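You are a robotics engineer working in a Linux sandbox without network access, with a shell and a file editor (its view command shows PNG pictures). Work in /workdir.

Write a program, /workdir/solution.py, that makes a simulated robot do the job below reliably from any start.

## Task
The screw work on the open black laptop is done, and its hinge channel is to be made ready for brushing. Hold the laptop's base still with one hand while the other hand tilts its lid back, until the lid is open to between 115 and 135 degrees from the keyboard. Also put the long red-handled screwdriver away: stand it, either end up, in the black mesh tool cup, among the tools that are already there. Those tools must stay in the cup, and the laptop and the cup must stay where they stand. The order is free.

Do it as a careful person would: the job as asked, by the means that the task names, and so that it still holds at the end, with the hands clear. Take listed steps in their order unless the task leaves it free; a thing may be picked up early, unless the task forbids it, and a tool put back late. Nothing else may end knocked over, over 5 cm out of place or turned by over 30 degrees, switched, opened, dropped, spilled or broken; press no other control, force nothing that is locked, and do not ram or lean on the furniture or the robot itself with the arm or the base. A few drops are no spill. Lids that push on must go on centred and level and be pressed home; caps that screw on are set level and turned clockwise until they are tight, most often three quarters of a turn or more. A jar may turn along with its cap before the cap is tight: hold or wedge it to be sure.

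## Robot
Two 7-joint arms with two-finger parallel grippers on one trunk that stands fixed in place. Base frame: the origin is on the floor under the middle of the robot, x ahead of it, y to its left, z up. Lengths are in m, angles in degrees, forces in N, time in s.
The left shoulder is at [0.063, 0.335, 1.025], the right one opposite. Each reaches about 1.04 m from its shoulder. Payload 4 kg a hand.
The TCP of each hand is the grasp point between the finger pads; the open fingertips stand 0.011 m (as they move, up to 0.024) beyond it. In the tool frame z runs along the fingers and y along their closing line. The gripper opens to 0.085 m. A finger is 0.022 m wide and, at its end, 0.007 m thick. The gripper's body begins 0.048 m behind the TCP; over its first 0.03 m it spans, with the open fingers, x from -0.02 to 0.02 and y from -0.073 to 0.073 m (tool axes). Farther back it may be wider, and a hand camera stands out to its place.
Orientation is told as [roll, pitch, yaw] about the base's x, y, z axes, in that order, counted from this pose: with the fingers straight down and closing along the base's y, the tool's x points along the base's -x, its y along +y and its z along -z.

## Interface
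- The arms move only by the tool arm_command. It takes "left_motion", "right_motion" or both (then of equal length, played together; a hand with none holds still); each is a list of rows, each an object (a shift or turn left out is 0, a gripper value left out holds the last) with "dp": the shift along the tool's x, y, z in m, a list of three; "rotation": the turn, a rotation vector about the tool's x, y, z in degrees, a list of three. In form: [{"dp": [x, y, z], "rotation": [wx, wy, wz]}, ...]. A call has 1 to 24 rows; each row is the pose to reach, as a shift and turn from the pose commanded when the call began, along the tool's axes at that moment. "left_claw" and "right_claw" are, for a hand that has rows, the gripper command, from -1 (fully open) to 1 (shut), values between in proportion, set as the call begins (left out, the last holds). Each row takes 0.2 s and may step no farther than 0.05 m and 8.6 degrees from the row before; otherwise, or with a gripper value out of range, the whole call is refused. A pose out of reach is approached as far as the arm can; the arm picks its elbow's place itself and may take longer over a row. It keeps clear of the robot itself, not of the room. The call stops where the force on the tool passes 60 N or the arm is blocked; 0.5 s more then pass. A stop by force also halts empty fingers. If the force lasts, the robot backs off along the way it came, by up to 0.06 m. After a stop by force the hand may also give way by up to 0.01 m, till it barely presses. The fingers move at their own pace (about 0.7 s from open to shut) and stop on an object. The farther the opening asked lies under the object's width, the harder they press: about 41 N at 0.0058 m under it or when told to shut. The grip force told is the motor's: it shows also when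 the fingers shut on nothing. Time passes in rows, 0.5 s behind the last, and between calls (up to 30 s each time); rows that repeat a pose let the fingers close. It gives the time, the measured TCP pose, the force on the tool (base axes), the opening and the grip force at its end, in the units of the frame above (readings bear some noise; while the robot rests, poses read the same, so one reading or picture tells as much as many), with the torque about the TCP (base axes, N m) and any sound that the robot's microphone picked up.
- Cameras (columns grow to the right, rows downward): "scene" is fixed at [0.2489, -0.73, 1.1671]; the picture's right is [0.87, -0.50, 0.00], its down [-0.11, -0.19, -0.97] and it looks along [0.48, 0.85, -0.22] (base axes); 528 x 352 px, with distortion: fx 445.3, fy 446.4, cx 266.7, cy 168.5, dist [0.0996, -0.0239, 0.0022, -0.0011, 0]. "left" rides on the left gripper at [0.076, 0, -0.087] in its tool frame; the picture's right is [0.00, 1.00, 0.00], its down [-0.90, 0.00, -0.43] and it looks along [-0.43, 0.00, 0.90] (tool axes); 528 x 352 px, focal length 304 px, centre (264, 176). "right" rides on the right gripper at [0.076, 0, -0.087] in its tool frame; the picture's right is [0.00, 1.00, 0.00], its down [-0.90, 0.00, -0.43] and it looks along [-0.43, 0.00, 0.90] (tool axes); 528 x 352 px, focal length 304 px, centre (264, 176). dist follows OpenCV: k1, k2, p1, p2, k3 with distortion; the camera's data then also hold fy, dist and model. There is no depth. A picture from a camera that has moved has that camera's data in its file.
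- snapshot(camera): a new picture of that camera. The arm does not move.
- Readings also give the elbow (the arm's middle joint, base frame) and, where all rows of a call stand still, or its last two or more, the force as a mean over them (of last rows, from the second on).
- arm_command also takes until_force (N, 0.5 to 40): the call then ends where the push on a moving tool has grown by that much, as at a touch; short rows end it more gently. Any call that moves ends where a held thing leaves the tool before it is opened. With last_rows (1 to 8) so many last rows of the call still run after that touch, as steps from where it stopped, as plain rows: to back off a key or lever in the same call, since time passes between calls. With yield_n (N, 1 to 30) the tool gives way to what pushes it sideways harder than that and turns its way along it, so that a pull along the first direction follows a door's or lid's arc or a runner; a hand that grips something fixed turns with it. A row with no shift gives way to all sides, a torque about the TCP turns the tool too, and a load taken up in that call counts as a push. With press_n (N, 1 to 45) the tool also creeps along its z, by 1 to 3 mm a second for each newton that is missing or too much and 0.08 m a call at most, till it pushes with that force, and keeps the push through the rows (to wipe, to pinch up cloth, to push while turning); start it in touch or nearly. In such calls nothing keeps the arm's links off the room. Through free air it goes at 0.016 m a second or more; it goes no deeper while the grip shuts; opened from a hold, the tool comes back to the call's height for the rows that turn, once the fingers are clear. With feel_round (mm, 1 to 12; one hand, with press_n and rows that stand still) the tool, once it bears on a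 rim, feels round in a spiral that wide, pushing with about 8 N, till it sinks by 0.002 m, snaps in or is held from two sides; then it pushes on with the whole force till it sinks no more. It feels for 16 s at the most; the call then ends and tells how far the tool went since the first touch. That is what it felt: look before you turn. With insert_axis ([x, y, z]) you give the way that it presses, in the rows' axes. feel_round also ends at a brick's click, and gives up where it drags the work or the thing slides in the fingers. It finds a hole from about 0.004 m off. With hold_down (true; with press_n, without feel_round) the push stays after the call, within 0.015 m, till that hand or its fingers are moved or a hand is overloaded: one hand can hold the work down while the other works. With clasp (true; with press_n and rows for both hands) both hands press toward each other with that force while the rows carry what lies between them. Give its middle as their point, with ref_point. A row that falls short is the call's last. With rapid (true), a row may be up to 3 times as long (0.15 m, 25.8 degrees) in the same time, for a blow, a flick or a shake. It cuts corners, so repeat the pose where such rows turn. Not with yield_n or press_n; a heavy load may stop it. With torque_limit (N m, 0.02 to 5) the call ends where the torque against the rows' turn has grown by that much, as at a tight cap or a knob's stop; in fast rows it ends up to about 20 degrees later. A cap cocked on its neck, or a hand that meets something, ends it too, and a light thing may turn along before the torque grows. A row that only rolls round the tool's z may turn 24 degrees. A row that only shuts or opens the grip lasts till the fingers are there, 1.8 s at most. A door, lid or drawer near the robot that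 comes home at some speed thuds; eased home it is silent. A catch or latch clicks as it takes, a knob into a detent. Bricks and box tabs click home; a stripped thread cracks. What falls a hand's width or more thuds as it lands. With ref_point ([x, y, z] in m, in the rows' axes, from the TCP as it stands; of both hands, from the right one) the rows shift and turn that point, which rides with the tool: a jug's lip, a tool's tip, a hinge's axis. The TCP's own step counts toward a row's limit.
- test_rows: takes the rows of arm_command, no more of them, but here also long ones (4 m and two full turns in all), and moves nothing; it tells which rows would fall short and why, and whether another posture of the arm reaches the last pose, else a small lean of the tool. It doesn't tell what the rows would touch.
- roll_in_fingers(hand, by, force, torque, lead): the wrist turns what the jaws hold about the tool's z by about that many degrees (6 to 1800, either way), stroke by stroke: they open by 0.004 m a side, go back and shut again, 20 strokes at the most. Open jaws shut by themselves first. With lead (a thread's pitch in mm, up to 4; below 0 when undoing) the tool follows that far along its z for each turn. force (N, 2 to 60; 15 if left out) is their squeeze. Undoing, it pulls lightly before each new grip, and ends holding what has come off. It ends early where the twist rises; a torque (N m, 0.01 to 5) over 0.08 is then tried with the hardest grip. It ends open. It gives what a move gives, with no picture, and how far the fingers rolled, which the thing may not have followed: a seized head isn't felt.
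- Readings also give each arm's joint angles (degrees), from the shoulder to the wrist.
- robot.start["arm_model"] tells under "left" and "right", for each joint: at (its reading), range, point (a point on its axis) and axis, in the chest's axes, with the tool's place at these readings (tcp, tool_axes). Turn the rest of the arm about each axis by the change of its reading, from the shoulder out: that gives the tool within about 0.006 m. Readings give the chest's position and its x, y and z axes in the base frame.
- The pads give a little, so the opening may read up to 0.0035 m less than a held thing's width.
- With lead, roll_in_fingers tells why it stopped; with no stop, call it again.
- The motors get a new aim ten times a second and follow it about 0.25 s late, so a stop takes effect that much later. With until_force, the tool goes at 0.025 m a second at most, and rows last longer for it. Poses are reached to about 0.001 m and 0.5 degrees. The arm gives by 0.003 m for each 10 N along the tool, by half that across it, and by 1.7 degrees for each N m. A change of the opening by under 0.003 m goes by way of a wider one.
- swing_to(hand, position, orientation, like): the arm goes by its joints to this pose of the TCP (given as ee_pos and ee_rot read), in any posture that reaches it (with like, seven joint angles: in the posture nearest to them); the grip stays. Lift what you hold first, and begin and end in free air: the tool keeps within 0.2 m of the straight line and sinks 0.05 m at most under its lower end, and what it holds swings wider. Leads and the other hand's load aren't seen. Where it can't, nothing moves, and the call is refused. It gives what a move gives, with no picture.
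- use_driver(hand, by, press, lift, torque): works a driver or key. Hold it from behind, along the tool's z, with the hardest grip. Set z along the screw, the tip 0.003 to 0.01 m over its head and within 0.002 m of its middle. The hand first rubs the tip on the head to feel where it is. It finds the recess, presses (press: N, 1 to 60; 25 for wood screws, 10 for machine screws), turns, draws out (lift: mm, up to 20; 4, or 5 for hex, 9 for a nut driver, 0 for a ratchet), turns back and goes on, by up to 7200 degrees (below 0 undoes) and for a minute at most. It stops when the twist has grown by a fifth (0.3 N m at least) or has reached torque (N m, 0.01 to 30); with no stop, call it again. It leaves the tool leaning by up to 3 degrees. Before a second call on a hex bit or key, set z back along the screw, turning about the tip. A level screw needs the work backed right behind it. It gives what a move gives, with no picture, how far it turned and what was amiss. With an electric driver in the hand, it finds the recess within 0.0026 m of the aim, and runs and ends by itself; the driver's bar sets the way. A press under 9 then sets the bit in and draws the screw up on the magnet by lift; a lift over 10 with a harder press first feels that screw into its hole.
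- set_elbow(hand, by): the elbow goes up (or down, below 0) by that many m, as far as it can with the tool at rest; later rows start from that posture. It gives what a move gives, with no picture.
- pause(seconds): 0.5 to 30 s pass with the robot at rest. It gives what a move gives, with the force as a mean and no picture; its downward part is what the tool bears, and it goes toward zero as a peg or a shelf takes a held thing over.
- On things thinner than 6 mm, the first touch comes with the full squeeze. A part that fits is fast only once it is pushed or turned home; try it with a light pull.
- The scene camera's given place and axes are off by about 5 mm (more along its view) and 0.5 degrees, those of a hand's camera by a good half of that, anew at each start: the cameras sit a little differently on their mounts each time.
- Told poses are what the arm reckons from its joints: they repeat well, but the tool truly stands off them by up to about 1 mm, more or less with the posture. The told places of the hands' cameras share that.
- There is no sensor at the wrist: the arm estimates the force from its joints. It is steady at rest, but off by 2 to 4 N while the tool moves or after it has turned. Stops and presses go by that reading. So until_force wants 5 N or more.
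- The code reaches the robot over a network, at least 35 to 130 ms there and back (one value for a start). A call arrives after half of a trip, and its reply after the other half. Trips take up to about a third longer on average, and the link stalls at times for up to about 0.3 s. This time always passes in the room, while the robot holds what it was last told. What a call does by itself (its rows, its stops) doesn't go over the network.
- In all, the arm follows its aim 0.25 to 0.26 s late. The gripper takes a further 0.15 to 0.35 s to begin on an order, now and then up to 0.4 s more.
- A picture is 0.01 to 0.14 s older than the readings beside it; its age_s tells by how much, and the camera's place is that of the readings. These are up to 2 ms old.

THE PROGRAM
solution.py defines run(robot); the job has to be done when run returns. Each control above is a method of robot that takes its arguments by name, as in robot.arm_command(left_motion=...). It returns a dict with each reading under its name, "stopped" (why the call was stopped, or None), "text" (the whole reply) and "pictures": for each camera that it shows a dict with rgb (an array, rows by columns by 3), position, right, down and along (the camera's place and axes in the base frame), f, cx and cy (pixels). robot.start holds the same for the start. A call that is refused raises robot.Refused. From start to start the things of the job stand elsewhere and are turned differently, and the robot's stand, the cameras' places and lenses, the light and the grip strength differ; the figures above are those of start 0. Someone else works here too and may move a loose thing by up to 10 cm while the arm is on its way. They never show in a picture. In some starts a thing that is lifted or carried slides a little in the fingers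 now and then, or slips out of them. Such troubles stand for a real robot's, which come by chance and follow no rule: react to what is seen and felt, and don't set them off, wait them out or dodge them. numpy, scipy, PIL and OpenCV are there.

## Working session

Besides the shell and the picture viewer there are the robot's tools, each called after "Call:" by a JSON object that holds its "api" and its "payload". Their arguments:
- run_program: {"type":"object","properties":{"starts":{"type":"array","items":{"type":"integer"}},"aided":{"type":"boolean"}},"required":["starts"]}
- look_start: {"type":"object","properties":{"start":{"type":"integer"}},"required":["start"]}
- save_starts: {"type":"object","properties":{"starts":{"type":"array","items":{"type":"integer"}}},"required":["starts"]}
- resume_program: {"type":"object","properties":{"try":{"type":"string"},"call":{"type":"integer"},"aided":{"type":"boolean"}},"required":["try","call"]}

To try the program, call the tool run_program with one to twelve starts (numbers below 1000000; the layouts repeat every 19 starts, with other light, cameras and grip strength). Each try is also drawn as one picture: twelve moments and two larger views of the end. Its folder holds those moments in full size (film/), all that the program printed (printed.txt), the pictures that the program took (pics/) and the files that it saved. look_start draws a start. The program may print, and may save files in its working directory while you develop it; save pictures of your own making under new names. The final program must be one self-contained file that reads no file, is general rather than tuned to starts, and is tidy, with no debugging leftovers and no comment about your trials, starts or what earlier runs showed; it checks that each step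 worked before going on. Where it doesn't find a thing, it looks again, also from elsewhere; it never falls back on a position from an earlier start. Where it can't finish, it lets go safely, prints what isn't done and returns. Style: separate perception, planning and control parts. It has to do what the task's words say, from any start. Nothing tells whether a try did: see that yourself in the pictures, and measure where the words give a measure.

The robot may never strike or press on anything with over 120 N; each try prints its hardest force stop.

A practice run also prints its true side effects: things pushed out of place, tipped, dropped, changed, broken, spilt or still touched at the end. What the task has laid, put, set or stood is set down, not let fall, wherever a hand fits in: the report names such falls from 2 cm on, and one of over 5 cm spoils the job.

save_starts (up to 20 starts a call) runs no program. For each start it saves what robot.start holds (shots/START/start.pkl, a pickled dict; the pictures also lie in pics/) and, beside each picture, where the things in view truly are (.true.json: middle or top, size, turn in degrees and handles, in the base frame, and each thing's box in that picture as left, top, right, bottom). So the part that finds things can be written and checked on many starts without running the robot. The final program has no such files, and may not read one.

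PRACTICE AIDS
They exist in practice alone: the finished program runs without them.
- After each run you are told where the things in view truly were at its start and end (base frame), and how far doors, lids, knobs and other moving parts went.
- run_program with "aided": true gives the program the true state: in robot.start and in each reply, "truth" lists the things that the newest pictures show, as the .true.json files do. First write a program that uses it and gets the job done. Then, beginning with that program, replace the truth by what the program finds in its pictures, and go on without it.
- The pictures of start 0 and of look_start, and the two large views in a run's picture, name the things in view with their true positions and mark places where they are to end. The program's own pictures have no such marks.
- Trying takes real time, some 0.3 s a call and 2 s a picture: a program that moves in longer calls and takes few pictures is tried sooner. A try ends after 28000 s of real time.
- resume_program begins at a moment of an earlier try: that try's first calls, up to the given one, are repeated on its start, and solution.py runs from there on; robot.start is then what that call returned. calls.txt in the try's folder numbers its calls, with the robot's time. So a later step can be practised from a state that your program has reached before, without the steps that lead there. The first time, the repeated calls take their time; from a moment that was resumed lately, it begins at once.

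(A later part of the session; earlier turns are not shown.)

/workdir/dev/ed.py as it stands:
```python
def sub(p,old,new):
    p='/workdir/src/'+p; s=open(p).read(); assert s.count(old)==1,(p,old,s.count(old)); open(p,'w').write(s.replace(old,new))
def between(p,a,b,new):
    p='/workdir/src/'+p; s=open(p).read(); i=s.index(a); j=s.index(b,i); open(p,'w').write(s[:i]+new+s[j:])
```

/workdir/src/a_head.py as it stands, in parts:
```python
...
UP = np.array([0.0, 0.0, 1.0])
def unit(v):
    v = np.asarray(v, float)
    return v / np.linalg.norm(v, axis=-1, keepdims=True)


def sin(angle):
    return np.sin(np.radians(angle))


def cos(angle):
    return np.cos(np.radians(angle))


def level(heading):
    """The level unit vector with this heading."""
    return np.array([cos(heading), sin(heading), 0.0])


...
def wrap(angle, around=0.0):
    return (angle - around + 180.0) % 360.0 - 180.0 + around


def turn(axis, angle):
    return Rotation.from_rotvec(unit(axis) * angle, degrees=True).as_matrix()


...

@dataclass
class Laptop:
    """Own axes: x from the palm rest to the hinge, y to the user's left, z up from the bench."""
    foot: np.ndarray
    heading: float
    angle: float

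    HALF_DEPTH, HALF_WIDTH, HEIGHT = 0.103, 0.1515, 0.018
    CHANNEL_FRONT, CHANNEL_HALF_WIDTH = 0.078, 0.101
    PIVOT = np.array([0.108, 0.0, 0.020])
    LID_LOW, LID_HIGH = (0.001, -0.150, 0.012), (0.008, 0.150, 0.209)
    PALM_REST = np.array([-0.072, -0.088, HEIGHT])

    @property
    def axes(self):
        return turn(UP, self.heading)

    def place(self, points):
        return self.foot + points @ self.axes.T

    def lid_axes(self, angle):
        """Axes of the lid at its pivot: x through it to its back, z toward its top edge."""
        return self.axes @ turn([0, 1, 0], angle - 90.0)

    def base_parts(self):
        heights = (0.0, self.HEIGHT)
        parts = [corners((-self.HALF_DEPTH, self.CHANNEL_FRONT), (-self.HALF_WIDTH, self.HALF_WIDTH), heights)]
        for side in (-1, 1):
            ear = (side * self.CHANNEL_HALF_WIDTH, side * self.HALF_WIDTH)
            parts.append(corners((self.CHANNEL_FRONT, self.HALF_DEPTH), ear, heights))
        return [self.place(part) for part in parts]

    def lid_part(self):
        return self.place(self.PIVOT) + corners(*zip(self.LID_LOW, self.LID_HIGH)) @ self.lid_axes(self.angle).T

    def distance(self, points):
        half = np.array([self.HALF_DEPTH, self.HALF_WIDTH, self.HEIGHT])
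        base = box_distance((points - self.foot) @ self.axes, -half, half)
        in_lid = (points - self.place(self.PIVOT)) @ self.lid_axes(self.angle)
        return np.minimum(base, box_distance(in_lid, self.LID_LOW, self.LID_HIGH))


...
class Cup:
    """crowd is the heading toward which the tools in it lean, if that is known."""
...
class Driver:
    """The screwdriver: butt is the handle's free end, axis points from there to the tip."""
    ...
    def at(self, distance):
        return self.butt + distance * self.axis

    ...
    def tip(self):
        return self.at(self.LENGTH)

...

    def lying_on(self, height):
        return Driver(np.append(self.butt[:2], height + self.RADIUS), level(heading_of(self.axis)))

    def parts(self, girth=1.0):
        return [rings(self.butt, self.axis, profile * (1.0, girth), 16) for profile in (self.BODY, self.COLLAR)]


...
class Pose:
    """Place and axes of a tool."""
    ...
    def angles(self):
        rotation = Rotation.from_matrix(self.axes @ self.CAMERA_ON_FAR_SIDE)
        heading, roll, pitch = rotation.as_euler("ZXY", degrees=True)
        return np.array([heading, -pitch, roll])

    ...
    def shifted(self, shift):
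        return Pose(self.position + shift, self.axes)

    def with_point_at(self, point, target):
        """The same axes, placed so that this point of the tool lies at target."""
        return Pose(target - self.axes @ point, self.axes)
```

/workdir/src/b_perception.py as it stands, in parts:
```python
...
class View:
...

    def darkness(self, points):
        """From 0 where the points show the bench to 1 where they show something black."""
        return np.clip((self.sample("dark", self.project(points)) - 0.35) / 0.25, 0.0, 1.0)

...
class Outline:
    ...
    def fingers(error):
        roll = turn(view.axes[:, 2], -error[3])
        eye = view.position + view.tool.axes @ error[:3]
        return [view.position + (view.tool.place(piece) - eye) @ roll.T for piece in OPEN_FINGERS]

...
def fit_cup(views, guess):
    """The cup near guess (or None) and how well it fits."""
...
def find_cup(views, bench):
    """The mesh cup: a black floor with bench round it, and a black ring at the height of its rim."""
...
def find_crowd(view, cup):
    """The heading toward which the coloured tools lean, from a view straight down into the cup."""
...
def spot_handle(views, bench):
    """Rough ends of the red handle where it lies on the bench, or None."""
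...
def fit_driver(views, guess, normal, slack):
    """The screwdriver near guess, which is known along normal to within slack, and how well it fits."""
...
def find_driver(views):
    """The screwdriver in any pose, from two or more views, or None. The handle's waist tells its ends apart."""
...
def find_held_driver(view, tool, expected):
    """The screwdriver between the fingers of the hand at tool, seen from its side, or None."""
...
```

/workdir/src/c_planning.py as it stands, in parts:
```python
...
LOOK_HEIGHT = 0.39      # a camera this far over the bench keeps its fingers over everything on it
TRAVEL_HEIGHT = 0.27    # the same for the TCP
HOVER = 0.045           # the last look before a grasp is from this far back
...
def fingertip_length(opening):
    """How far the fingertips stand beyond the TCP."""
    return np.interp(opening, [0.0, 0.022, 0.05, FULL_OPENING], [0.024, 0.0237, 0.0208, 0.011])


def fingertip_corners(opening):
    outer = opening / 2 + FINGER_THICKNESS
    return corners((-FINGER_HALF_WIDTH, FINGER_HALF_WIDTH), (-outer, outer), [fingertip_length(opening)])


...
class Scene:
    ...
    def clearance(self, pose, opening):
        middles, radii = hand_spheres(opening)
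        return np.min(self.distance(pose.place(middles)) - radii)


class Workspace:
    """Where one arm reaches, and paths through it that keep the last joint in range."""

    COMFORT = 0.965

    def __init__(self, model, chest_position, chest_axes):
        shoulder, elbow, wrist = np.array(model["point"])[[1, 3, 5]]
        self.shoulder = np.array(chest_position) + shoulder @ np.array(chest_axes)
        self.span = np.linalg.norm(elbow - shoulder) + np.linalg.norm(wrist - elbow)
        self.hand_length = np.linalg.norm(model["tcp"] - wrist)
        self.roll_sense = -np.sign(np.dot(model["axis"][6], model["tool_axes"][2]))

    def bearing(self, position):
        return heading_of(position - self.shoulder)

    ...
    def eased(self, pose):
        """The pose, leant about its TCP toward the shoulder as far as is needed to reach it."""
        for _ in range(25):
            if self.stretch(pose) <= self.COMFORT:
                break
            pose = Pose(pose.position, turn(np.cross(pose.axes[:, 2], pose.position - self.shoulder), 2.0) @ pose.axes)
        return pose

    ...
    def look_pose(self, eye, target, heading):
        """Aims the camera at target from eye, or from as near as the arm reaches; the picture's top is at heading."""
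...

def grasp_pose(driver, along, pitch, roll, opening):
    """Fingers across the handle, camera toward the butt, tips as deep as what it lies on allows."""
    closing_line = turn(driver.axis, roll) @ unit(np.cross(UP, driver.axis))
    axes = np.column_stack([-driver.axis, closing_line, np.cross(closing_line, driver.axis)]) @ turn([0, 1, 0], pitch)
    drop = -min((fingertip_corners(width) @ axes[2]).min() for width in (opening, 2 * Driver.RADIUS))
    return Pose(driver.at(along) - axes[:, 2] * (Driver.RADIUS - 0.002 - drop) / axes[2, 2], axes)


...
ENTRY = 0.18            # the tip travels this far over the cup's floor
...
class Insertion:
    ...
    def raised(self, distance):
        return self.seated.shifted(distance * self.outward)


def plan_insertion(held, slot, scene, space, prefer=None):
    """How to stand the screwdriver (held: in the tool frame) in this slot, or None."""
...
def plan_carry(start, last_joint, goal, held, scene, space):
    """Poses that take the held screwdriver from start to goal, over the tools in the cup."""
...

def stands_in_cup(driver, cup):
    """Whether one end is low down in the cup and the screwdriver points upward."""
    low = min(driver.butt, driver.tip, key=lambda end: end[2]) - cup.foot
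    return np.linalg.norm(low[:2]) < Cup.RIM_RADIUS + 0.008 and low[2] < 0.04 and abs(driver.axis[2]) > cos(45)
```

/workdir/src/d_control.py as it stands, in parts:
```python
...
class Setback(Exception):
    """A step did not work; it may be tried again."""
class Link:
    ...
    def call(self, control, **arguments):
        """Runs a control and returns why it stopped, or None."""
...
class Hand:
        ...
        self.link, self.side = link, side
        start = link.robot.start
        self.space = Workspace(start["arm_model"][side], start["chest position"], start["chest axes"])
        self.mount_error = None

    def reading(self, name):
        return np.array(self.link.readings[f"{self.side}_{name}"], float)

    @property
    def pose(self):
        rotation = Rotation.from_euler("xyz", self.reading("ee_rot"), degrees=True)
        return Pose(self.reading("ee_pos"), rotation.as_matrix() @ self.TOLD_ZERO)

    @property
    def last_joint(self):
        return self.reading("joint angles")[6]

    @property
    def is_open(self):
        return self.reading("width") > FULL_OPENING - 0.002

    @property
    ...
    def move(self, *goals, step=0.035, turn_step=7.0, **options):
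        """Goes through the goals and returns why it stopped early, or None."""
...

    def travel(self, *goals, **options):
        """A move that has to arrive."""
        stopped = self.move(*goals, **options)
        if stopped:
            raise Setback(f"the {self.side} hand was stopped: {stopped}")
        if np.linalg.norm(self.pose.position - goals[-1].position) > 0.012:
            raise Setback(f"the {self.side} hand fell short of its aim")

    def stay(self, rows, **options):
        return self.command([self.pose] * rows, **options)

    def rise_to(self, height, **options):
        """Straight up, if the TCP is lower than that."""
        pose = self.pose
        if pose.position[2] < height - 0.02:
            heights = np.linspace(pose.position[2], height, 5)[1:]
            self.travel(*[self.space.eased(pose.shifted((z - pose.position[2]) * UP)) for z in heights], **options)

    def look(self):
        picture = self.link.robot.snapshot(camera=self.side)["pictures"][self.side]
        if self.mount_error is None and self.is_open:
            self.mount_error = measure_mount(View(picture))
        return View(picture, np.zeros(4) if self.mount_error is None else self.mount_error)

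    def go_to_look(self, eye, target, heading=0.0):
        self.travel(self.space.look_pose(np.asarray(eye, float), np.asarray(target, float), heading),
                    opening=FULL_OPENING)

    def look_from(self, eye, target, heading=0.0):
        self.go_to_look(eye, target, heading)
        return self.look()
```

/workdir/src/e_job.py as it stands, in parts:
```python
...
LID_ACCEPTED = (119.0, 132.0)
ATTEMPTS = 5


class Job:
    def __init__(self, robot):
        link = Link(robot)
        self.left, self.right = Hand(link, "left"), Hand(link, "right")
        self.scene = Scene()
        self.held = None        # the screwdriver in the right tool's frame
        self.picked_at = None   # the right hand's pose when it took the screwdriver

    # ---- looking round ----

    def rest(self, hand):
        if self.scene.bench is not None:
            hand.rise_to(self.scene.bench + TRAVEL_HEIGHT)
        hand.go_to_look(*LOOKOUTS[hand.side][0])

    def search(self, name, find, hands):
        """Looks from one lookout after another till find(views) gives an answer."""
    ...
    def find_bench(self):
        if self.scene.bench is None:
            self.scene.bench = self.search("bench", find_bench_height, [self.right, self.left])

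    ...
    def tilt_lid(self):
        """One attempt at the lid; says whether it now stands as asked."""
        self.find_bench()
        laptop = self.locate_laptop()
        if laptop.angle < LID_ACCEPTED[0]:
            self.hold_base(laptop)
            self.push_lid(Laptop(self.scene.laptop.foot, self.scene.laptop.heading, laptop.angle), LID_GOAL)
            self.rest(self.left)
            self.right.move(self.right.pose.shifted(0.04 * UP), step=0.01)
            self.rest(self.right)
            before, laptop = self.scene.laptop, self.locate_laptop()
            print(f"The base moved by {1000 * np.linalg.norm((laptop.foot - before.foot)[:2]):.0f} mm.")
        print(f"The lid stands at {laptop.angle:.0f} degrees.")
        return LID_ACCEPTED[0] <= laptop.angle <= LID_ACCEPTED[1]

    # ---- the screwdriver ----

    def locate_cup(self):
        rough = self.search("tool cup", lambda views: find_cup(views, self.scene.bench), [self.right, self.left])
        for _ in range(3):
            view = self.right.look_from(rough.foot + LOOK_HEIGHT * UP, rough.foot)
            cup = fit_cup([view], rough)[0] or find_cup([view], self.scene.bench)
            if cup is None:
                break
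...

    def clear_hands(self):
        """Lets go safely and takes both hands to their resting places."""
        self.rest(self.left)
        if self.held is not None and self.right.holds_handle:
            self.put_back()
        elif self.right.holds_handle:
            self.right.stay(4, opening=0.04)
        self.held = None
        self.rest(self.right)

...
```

View /workdir/dev/a.png

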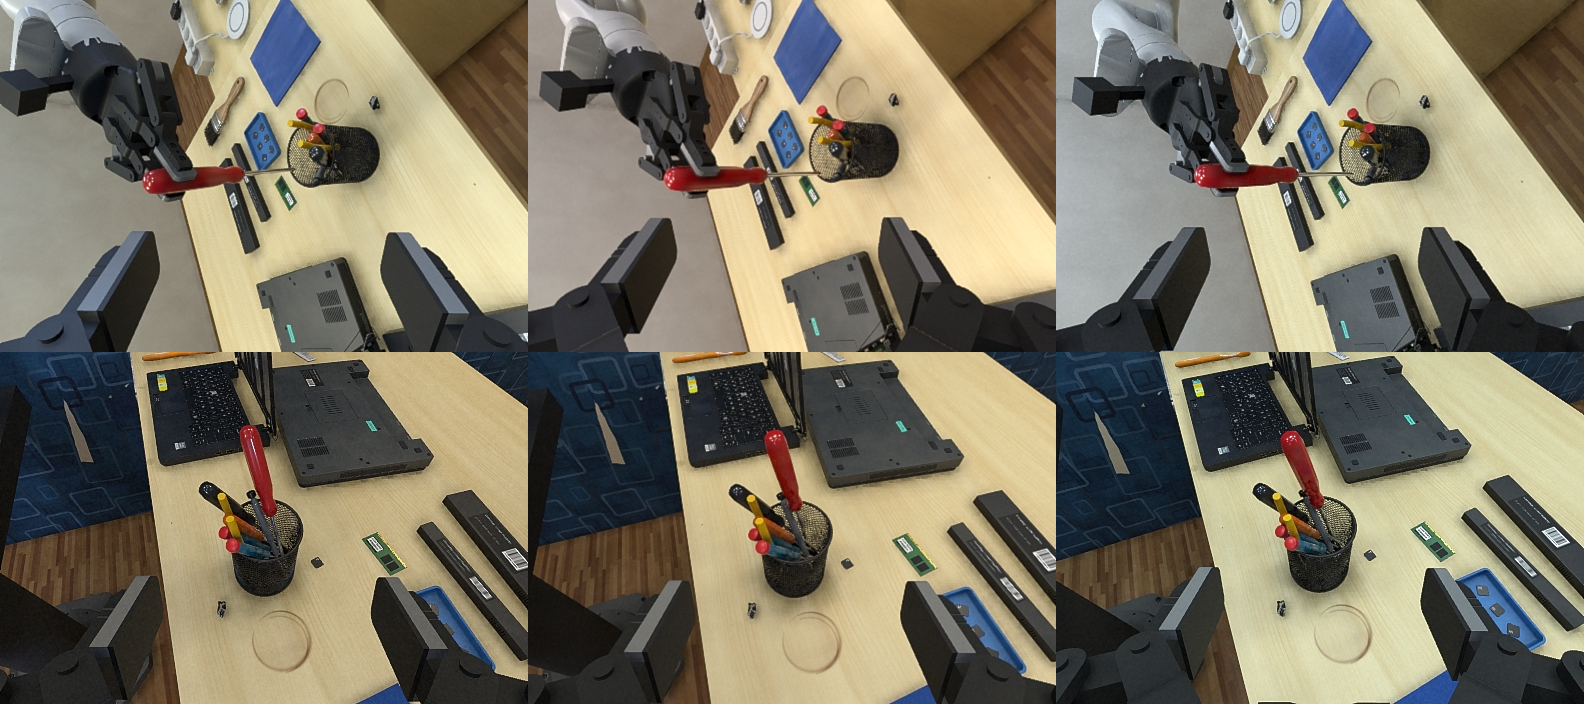

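```bash
cd /workdir/dev; python3 - <<'E'
from ed import *
# ---------- perception
sub('b_perception.py','''    def darkness(self, points):''','''    def align(self, seen, known):
        """Turns the camera so that what it saw at the first point appears at the second."""
        turned = Rotation.align_vectors(known - self.position, seen - self.position)[0]
        self.axes = turned.as_matrix() @ self.axes

    def darkness(self, points):''')
# ---------- planning
sub('c_planning.py','''    COMFORT = 0.965
''','''    FOLDED, COMFORT = 0.40, 0.965
''')
sub('c_planning.py','''            if self.stretch(pose) <= self.COMFORT:
                break
            eye = eye - 0.02 * level(self.bearing(eye))
''','''            if self.stretch(pose) > self.COMFORT:
                eye = eye - 0.02 * level(self.bearing(eye))
            elif self.stretch(pose) < self.FOLDED:
                eye = eye + 0.02 * UP
            else:
                break
''')
between('c_planning.py','def grasp_pose(','ENTRY = ','''@dataclass
class Grasp:
    """Fingers across the screwdriver, along from its butt, with the camera toward the butt.

    With no spin about its axis they come from above; pitch leans the wrist toward the tip.
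    """
    along: float
    pitch: float
    spin: float
    opening: float

    def pose(self, driver):
        """The fingertips go as deep as what it lies on allows."""
        across = unit(np.cross(UP, driver.axis))
        closing_line = turn(driver.axis, self.spin) @ across
        axes = np.column_stack([-driver.axis, closing_line, np.cross(closing_line, driver.axis)])
        down, depth = (axes[:, 2], 0.016) if driver.stands else (np.cross(across, driver.axis), Driver.RADIUS - 0.002)
        axes = axes @ turn([0, 1, 0], self.pitch)
        reach = max((fingertip_corners(width) @ axes.T @ down).max() for width in (self.opening, 2 * Driver.RADIUS))
        return Pose(driver.at(self.along) - axes[:, 2] * (reach - depth) / (axes[:, 2] @ down), axes)


def plan_grasp(driver, scene, space, view):
    """The best grasp of the handle, or None."""
    def cost(grasp):
        pose = grasp.pose(driver)
        hover = pose.shifted(-HOVER * pose.axes[:, 2])
        stretch = max(space.stretch(pose), space.stretch(hover), space.stretch(plan_lift(pose, driver, scene.cup)))
        if stretch > space.COMFORT + 0.012 or space.stretch(hover) < space.FOLDED:
            return np.inf
        room = min(scene.clearance(p, grasp.opening) for p in (pose, hover, space.eased(hover.shifted(0.10 * UP))))
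        tips = pose.place(fingertip_corners(grasp.opening))
        if room < 0.002 or scene.distance(tips).min() < -0.002:
            return np.inf
        if driver.stands:
            heading, pitch, roll = pose.angles()
            awkward = abs(wrap(heading - space.bearing(pose.position) - 50.0)) / 20 + abs(roll) / 10 + max(pitch - 80, 0)
        else:
            awkward = abs(grasp.spin) / 3 + 4 * np.mean(np.nan_to_num(view.darkness(tips)))
        return (awkward + abs(grasp.along - 0.032) / 0.015 + abs(grasp.pitch) / 8 + (0.048 - grasp.opening) / 0.01
                + max(0.012 - room, 0) / 0.003 + max(stretch - space.COMFORT, 0) / 0.006)

    spins = range(-180, 180, 15) if driver.stands else range(-12, 13, 6)
    grasps = [Grasp(*choice) for choice in product((0.022, 0.032, 0.044, 0.056), range(-24, 31, 6), spins, (0.048, 0.036))]
    best = min(grasps, key=cost)
    return best if np.isfinite(cost(best)) else None


def plan_lift(pose, driver, cup):
    """The first move with the screwdriver: along its shaft if the tip is in the cup, else back and up."""
    if cup.contains(driver.tip):
        return pose.shifted(-(Cup.HEIGHT + 0.01) * driver.axis)
    return pose.shifted(-HOVER * pose.axes[:, 2])


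def plan_laying(held, driver):
    """The pose in which the held screwdriver lies like this one."""
    axes = Grasp(0.0, 0.0, 0.0, 0.0).pose(driver).axes
    axes = Rotation.align_vectors(driver.axis, axes @ held.axis)[0].as_matrix() @ axes
    return Pose(driver.butt, axes).with_point_at(held.butt, driver.butt)


# Places on the cup's floor to try in turn: distance from the middle and heading, then the screwdriver's
# lean and the heading of that lean. Headings count from the side that the other tools leave free.
# The screwdriver is top-heavy and would topple over a bare rim, so its tip goes to the wall and it
# leans toward the other tools.
SLOTS = [(0.033, 25.0, 8.0, 150.0), (0.033, -30.0, 12.0, 145.0), (0.032, -3.0, 10.0, 145.0)]
''')
between('c_planning.py','def stands_in_cup(','\n\n\n','''def stands_in_cup(driver, cup):
    """Whether one end is down at the cup's floor and the screwdriver points upward."""
    low = min(driver.butt, driver.tip, key=lambda end: end[2])
    return cup.contains(low) and low[2] < cup.foot[2] + 0.03 and abs(driver.axis[2]) > cos(40)''')
sub('a_head.py','''    def distance(self, points):
        """Distance from the cup and''','''    def contains(self, point):
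        offset = point - self.foot
        return np.linalg.norm(offset[:2]) < self.RIM_RADIUS + 0.01 and offset[2] < self.HEIGHT

    def distance(self, points):
        """Distance from the cup and''')
sub('a_head.py','''    def lying_on(self, height):''','''    @property
    def stands(self):
        """Whether it stands or leans with its handle up, rather than lies."""
        return self.axis[2] < -sin(25)

    def lying_on(self, height):''')
sub('a_head.py','''    def parts(self, girth=1.0):''','''    def relative_to(self, pose):
        return Driver((self.butt - pose.position) @ pose.axes, self.axis @ pose.axes)

    def carried_by(self, pose):
        return Driver(pose.place(self.butt), pose.axes @ self.axis)

    def parts(self, girth=1.0):''')
# ---------- control
between('d_control.py','    def travel(','    def stay(','''    def travel(self, *goals, **options):
        """A move that has to arrive."""
        for _ in range(2):
            stopped = self.move(*goals, **options)
            if stopped:
                raise Setback(f"the {self.side} hand was stopped: {stopped}")
            if np.linalg.norm(self.pose.position - goals[-1].position) < 0.008:
                return
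            goals = goals[-1:]
        raise Setback(f"the {self.side} hand fell short of its aim")

''')
sub('d_control.py','''    def look(self):
''','''    def look(self):
        """A view, taken once the arm has come to rest."""
        self.link.call("pause", seconds=0.5)
''')
# ---------- job
between('e_job.py','        self.picked_at = None','    # ---- looking round','''        self.lay = None         # the screwdriver where it last lay on the bench

''')
sub('e_job.py','''            self.right.move(self.right.pose.shifted(0.04 * UP), step=0.01)''','''            self.right.travel(self.right.pose.shifted(0.04 * UP), step=0.01)''')
between('e_job.py','    # ---- the screwdriver ----','    def clear_hands(','''    # ---- finding the cup and the screwdriver ----

    def measure_cup(self, rough):
        """Looks straight down into the cup, which shows above anything that the right hand holds."""
        hand = self.right
        for _ in range(3):
            eye, aim = rough.foot + LOOK_HEIGHT * UP, rough.foot - 0.09 * level(0.0)
            if self.held is None:
                hand.go_to_look(eye, aim)
            else:
                self.carry(hand.space.look_pose(eye, aim, 0.0))
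            view = hand.look()
            cup = fit_cup([view], rough)[0] or find_cup([view], self.scene.bench)
            if cup is None:
                break
            if np.linalg.norm(cup.foot - rough.foot) < 0.015:
                known = self.scene.cup
                unmoved = known is not None and np.linalg.norm(cup.foot - known.foot) < CUP_TOLERANCE
                crowd = known.crowd if unmoved else find_crowd(view, cup)
                self.scene.cup = Cup(cup.foot, hand.space.bearing(cup.foot) + 180.0 if crowd is None else crowd)
                print("DBG cup", np.round(cup.foot, 4), round(crowd, 1))
                return
            rough = cup
        raise Setback("the cup could not be measured")

    def watch_cup(self, nearer=0.0):
        """The left hand's view of the cup and of the space over it, across the right hand's fingers."""
        foot = self.scene.cup.foot
        heading = np.clip(self.right.pose.angles()[0] - 120.0, -70.0, -35.0)
        aim = foot + 0.17 * UP + 0.03 * level(heading + 90.0)
        return self.left.look_from(foot - (0.30 - nearer) * level(heading) + 0.40 * UP, aim, heading - 90.0)

    def look_round_cup(self):
        """The screwdriver, if it can be made out in or near the cup, and the views."""
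        foot, views = self.scene.cup.foot, []
        for swing in (85.0, 45.0, 65.0):
            heading = self.right.space.bearing(foot) + swing
            back = 0.28 if len(views) == 2 else 0.20
            views.append(self.right.look_from(foot - back * level(heading) + LOOK_HEIGHT * UP, foot + 0.1 * UP, heading))
            driver = find_driver(views)
            if driver is not None:
                break
        return driver, views

    def locate_driver(self):
        """The screwdriver, a view of it, and whether it lies flat on the bench."""
        bench = self.scene.bench
        if self.lay is not None:
            driver, views = self.look_round_cup()
            if driver is not None and driver.middle[2] > bench + 0.06:
                return driver, views[-1], False
        ends = self.search("red screwdriver", lambda views: spot_handle(views, bench), [self.right, self.left])
        middle, across = ends.mean(axis=0), unit(np.cross(ends[1] - ends[0], UP))
        views = []
        for offset in (-0.06, 0.06, 0.0):
            views.append(self.right.look_from(middle + LOOK_HEIGHT * UP + offset * across, middle))
            driver = find_driver(views)
            if driver is not None:
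                flat = abs(driver.axis[2]) < sin(4) and driver.middle[2] < bench + Driver.RADIUS + 0.007
                print("DBG driver", np.round(driver.butt, 4), np.round(driver.axis, 3), flat)
                return fit_driver(views, driver.lying_on(bench), UP, 0.0003)[0] if flat else driver, views[-1], flat
        raise Setback("the screwdriver could not be measured")

    # ---- taking the screwdriver ----

    def hover_over(self, driver, grasp, flat):
        """Brings the open fingers to just before the handle and measures it again from there."""
        hand = self.right
        pose = grasp.pose(driver)
        hover = pose.shifted(-HOVER * pose.axes[:, 2])
        near = hover.shifted(0.10 * UP)
        above = near.shifted(max(self.scene.bench + TRAVEL_HEIGHT - near.position[2], 0.0) * UP)
        hand.travel(hand.space.eased(above), hand.space.eased(near), opening=grasp.opening)
        hand.travel(hover, step=0.01, until_force=15.0)
        again, support = fit_driver([hand.look()], driver, UP if flat else pose.axes[:, 2], 0.0003 if flat else 0.002)
        print("DBG hover", grasp, np.round(again.middle - driver.middle, 4), round(support, 2))
        if support < 0.4 or np.linalg.norm(again.middle - driver.middle) > 0.008:
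            raise Setback("the screwdriver is no longer where it was seen")
        return again

    def close_on(self, driver, grasp, flat):
        """Takes the handle. On the bench the fingertips feel their way down, for the deepest grip."""
        hand, pose = self.right, grasp.pose(driver)
        hand.travel(pose.shifted(-0.025 * pose.axes[:, 2]), step=0.01)
        if hand.move(pose.shifted(-0.009 * UP) if flat else pose, step=0.002, until_force=7.0):
            if (pose.position - hand.pose.position) @ pose.axes[:, 2] > 0.004:
                raise Setback("the fingers met something beside the screwdriver")
            growth = fingertip_length(2 * Driver.RADIUS) - fingertip_length(grasp.opening)
            hand.travel(hand.pose.shifted(-growth * pose.axes[:, 2]))
        hand.stay(4, opening=0.0)
        if not hand.holds_handle:
            raise Setback("the fingers did not close on the handle")
        held, centred = driver.relative_to(hand.pose), np.array([1.0, 0.0, 1.0])
        self.held = Driver(held.butt * centred, unit(held.axis * centred))

    def pick_driver(self):
        hand = self.right
        driver, view, flat = self.locate_driver()
        grasp = plan_grasp(driver, self.scene, hand.space, view)
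        if grasp is None:
            raise Setback("the screwdriver lies where the hand cannot take it")
        driver = self.hover_over(driver, grasp, flat)
        self.close_on(driver, grasp, flat)
        if flat or self.lay is None:
            self.lay = driver
        hand.travel(plan_lift(hand.pose, driver, self.scene.cup), step=0.01)
        self.check_grip()

    def check_grip(self):
        if not self.right.holds_handle:
            raise Setback("the screwdriver slipped out of the fingers")

    def carry(self, goal):
        hand = self.right
        hand.travel(*plan_carry(hand.pose, hand.last_joint, goal, self.held, self.scene, hand.space), step=0.025)
        self.check_grip()

    # ---- standing it in the cup ----

    def remeasure(self):
        """Updates the screwdriver's place in the hand; gives how far its tip has shifted, and the cup as seen."""
        for nearer in (0.0, 0.05, -0.04):
            view = self.watch_cup(nearer)
            self.check_grip()
            pose, known = self.right.pose, self.scene.cup
            cup = fit_cup([view], known)[0] or find_cup([view], self.scene.bench)
            if cup is None:
                continue
            if np.linalg.norm(cup.foot - known.foot) < CUP_TOLERANCE:
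                view.align(cup.foot + Cup.HEIGHT / 2 * UP, known.foot + Cup.HEIGHT / 2 * UP)
            seen = find_held_driver(view, pose, self.held.carried_by(pose))
            if seen is not None:
                before, self.held = self.held, seen.relative_to(pose)
                print("DBG held", np.round(self.held.butt, 4), np.round(self.held.tip, 4), np.round(self.held.tip - before.tip, 4), np.round(cup.foot - known.foot, 4), self.right.reading("width"))
                return np.linalg.norm(self.held.tip - before.tip), cup
        raise Setback("the screwdriver and the cup could not be seen together")

    def insertion(self, slot, prefer=None):
        plan = plan_insertion(self.held, slot, self.scene, self.right.space, prefer)
        if plan is None:
            raise Setback("the hand cannot stand the screwdriver in the cup from this grip")
        return plan

    def line_up(self, slot):
        """Brings the tip to just over the rim, in line with the slot, and sees that it is there."""
        hand, plan, height = self.right, self.insertion(slot), ENTRY
        self.carry(plan.raised(ENTRY))
        for _ in range(7):
            shift, cup = self.remeasure()
            if np.linalg.norm(cup.foot - self.scene.cup.foot) > CUP_TOLERANCE:
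                self.rest(self.left)
                self.measure_cup(cup)
                plan, height = self.insertion(slot), ENTRY
                self.carry(plan.raised(ENTRY))
                continue
            plan = self.insertion(slot, hand.pose.angles()[0])
            if height < ENTRY and shift < 0.006:
                hand.travel(plan.raised(height - 0.005), step=0.005, turn_step=2.0)
                return plan
            if height < ENTRY:
                hand.travel(hand.pose.shifted(0.04 * UP), step=0.01)
            height = Cup.HEIGHT + 0.02
            hand.travel(plan.raised(ENTRY), step=0.01, turn_step=3.0)
            hand.travel(plan.raised(height), step=0.005, until_force=8.0)
        raise Setback("the screwdriver could not be lined up with the cup")

    def lower_into_cup(self, plan):
        """Feels down to the cup's floor; says whether the tip got there."""
        hand = self.right
        for _ in range(2):
            hand.move(plan.raised(-0.006), step=0.002, until_force=6.0)
            self.check_grip()
            print("DBG gap", round(self.tip_gap(), 4))
            if self.tip_gap() < FLOOR_TOLERANCE:
                return True
        self.remeasure()
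        return self.tip_gap() < FLOOR_TOLERANCE

    def tip_gap(self):
        return self.right.pose.place(self.held.tip)[2] - self.scene.cup.foot[2] - Cup.FLOOR

    def stand_driver(self):
        hand = self.right
        for slot in SLOTS:
            plan = self.line_up(slot)
            if self.lower_into_cup(plan):
                self.release(0.07)
                return
            hand.travel(plan.raised(ENTRY), step=0.008)
        raise Setback("the tip did not get down to the cup's floor")

    def release(self, back):
        hand = self.right
        hand.stay(4, opening=0.030)
        hand.stay(3, opening=0.042)
        self.held = None
        hand.travel(hand.pose.shifted(-back * hand.pose.axes[:, 2]), step=0.01)
        hand.rise_to(self.scene.bench + TRAVEL_HEIGHT)

    def stow_driver(self):
        """One attempt at the screwdriver; says whether it now stands in the cup."""
        self.find_bench()
        self.measure_cup(self.search("tool cup", lambda views: find_cup(views, self.scene.bench), [self.right, self.left]))
        self.pick_driver()
        self.stand_driver()
        self.rest(self.left)
        driver, views = self.look_round_cup()
        cup = fit_cup(views, self.scene.cup)[0] or self.scene.cup
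        if driver is None:
            raise Setback("the screwdriver was not seen in the cup")
        print("DBG final tip", np.round(driver.tip - cup.foot, 4), "mid", np.round(driver.at(0.106) - cup.foot, 4), np.round(cup.foot - self.scene.cup.foot, 4))
        print(f"The screwdriver leans by {np.degrees(np.arccos(abs(driver.axis[2]))):.0f} degrees.")
        return stands_in_cup(driver, cup)

    # ---- setbacks ----

    def put_back(self):
        """Lays the held screwdriver down where it lay."""
        hand, place = self.right, plan_laying(self.held, self.lay)
        if self.scene.cup.contains(hand.pose.place(self.held.tip)):
            hand.travel(plan_lift(hand.pose, self.held.carried_by(hand.pose), self.scene.cup), step=0.008)
        self.carry(hand.space.eased(place.shifted(0.18 * UP)))
        hand.move(hand.space.eased(place.shifted(0.09 * UP)), hand.space.eased(place.shifted(-0.006 * UP)),
                  step=0.004, until_force=7.0)
        self.release(HOVER)

''')
sub('e_job.py','ATTEMPTS = 5\n','''CUP_TOLERANCE = 0.009       # two measures of a cup that has not moved agree within this
FLOOR_TOLERANCE = 0.008     # a tip that stops this near to the cup's floor is down
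ATTEMPTS = 5
''')
E
cd ..; dev/build.sh; python3 -m pyflakes solution.py 2>&1 | head; tail -8 src/c_planning.py
```

```text
1360 solution.py
python3.13: No module named pyflakes


def stands_in_cup(driver, cup):
    """Whether one end is down at the cup's floor and the screwdriver points upward."""
    low = min(driver.butt, driver.tip, key=lambda end: end[2])
    return cup.contains(low) and low[2] < cup.foot[2] + 0.03 and abs(driver.axis[2]) > cos(40)
```

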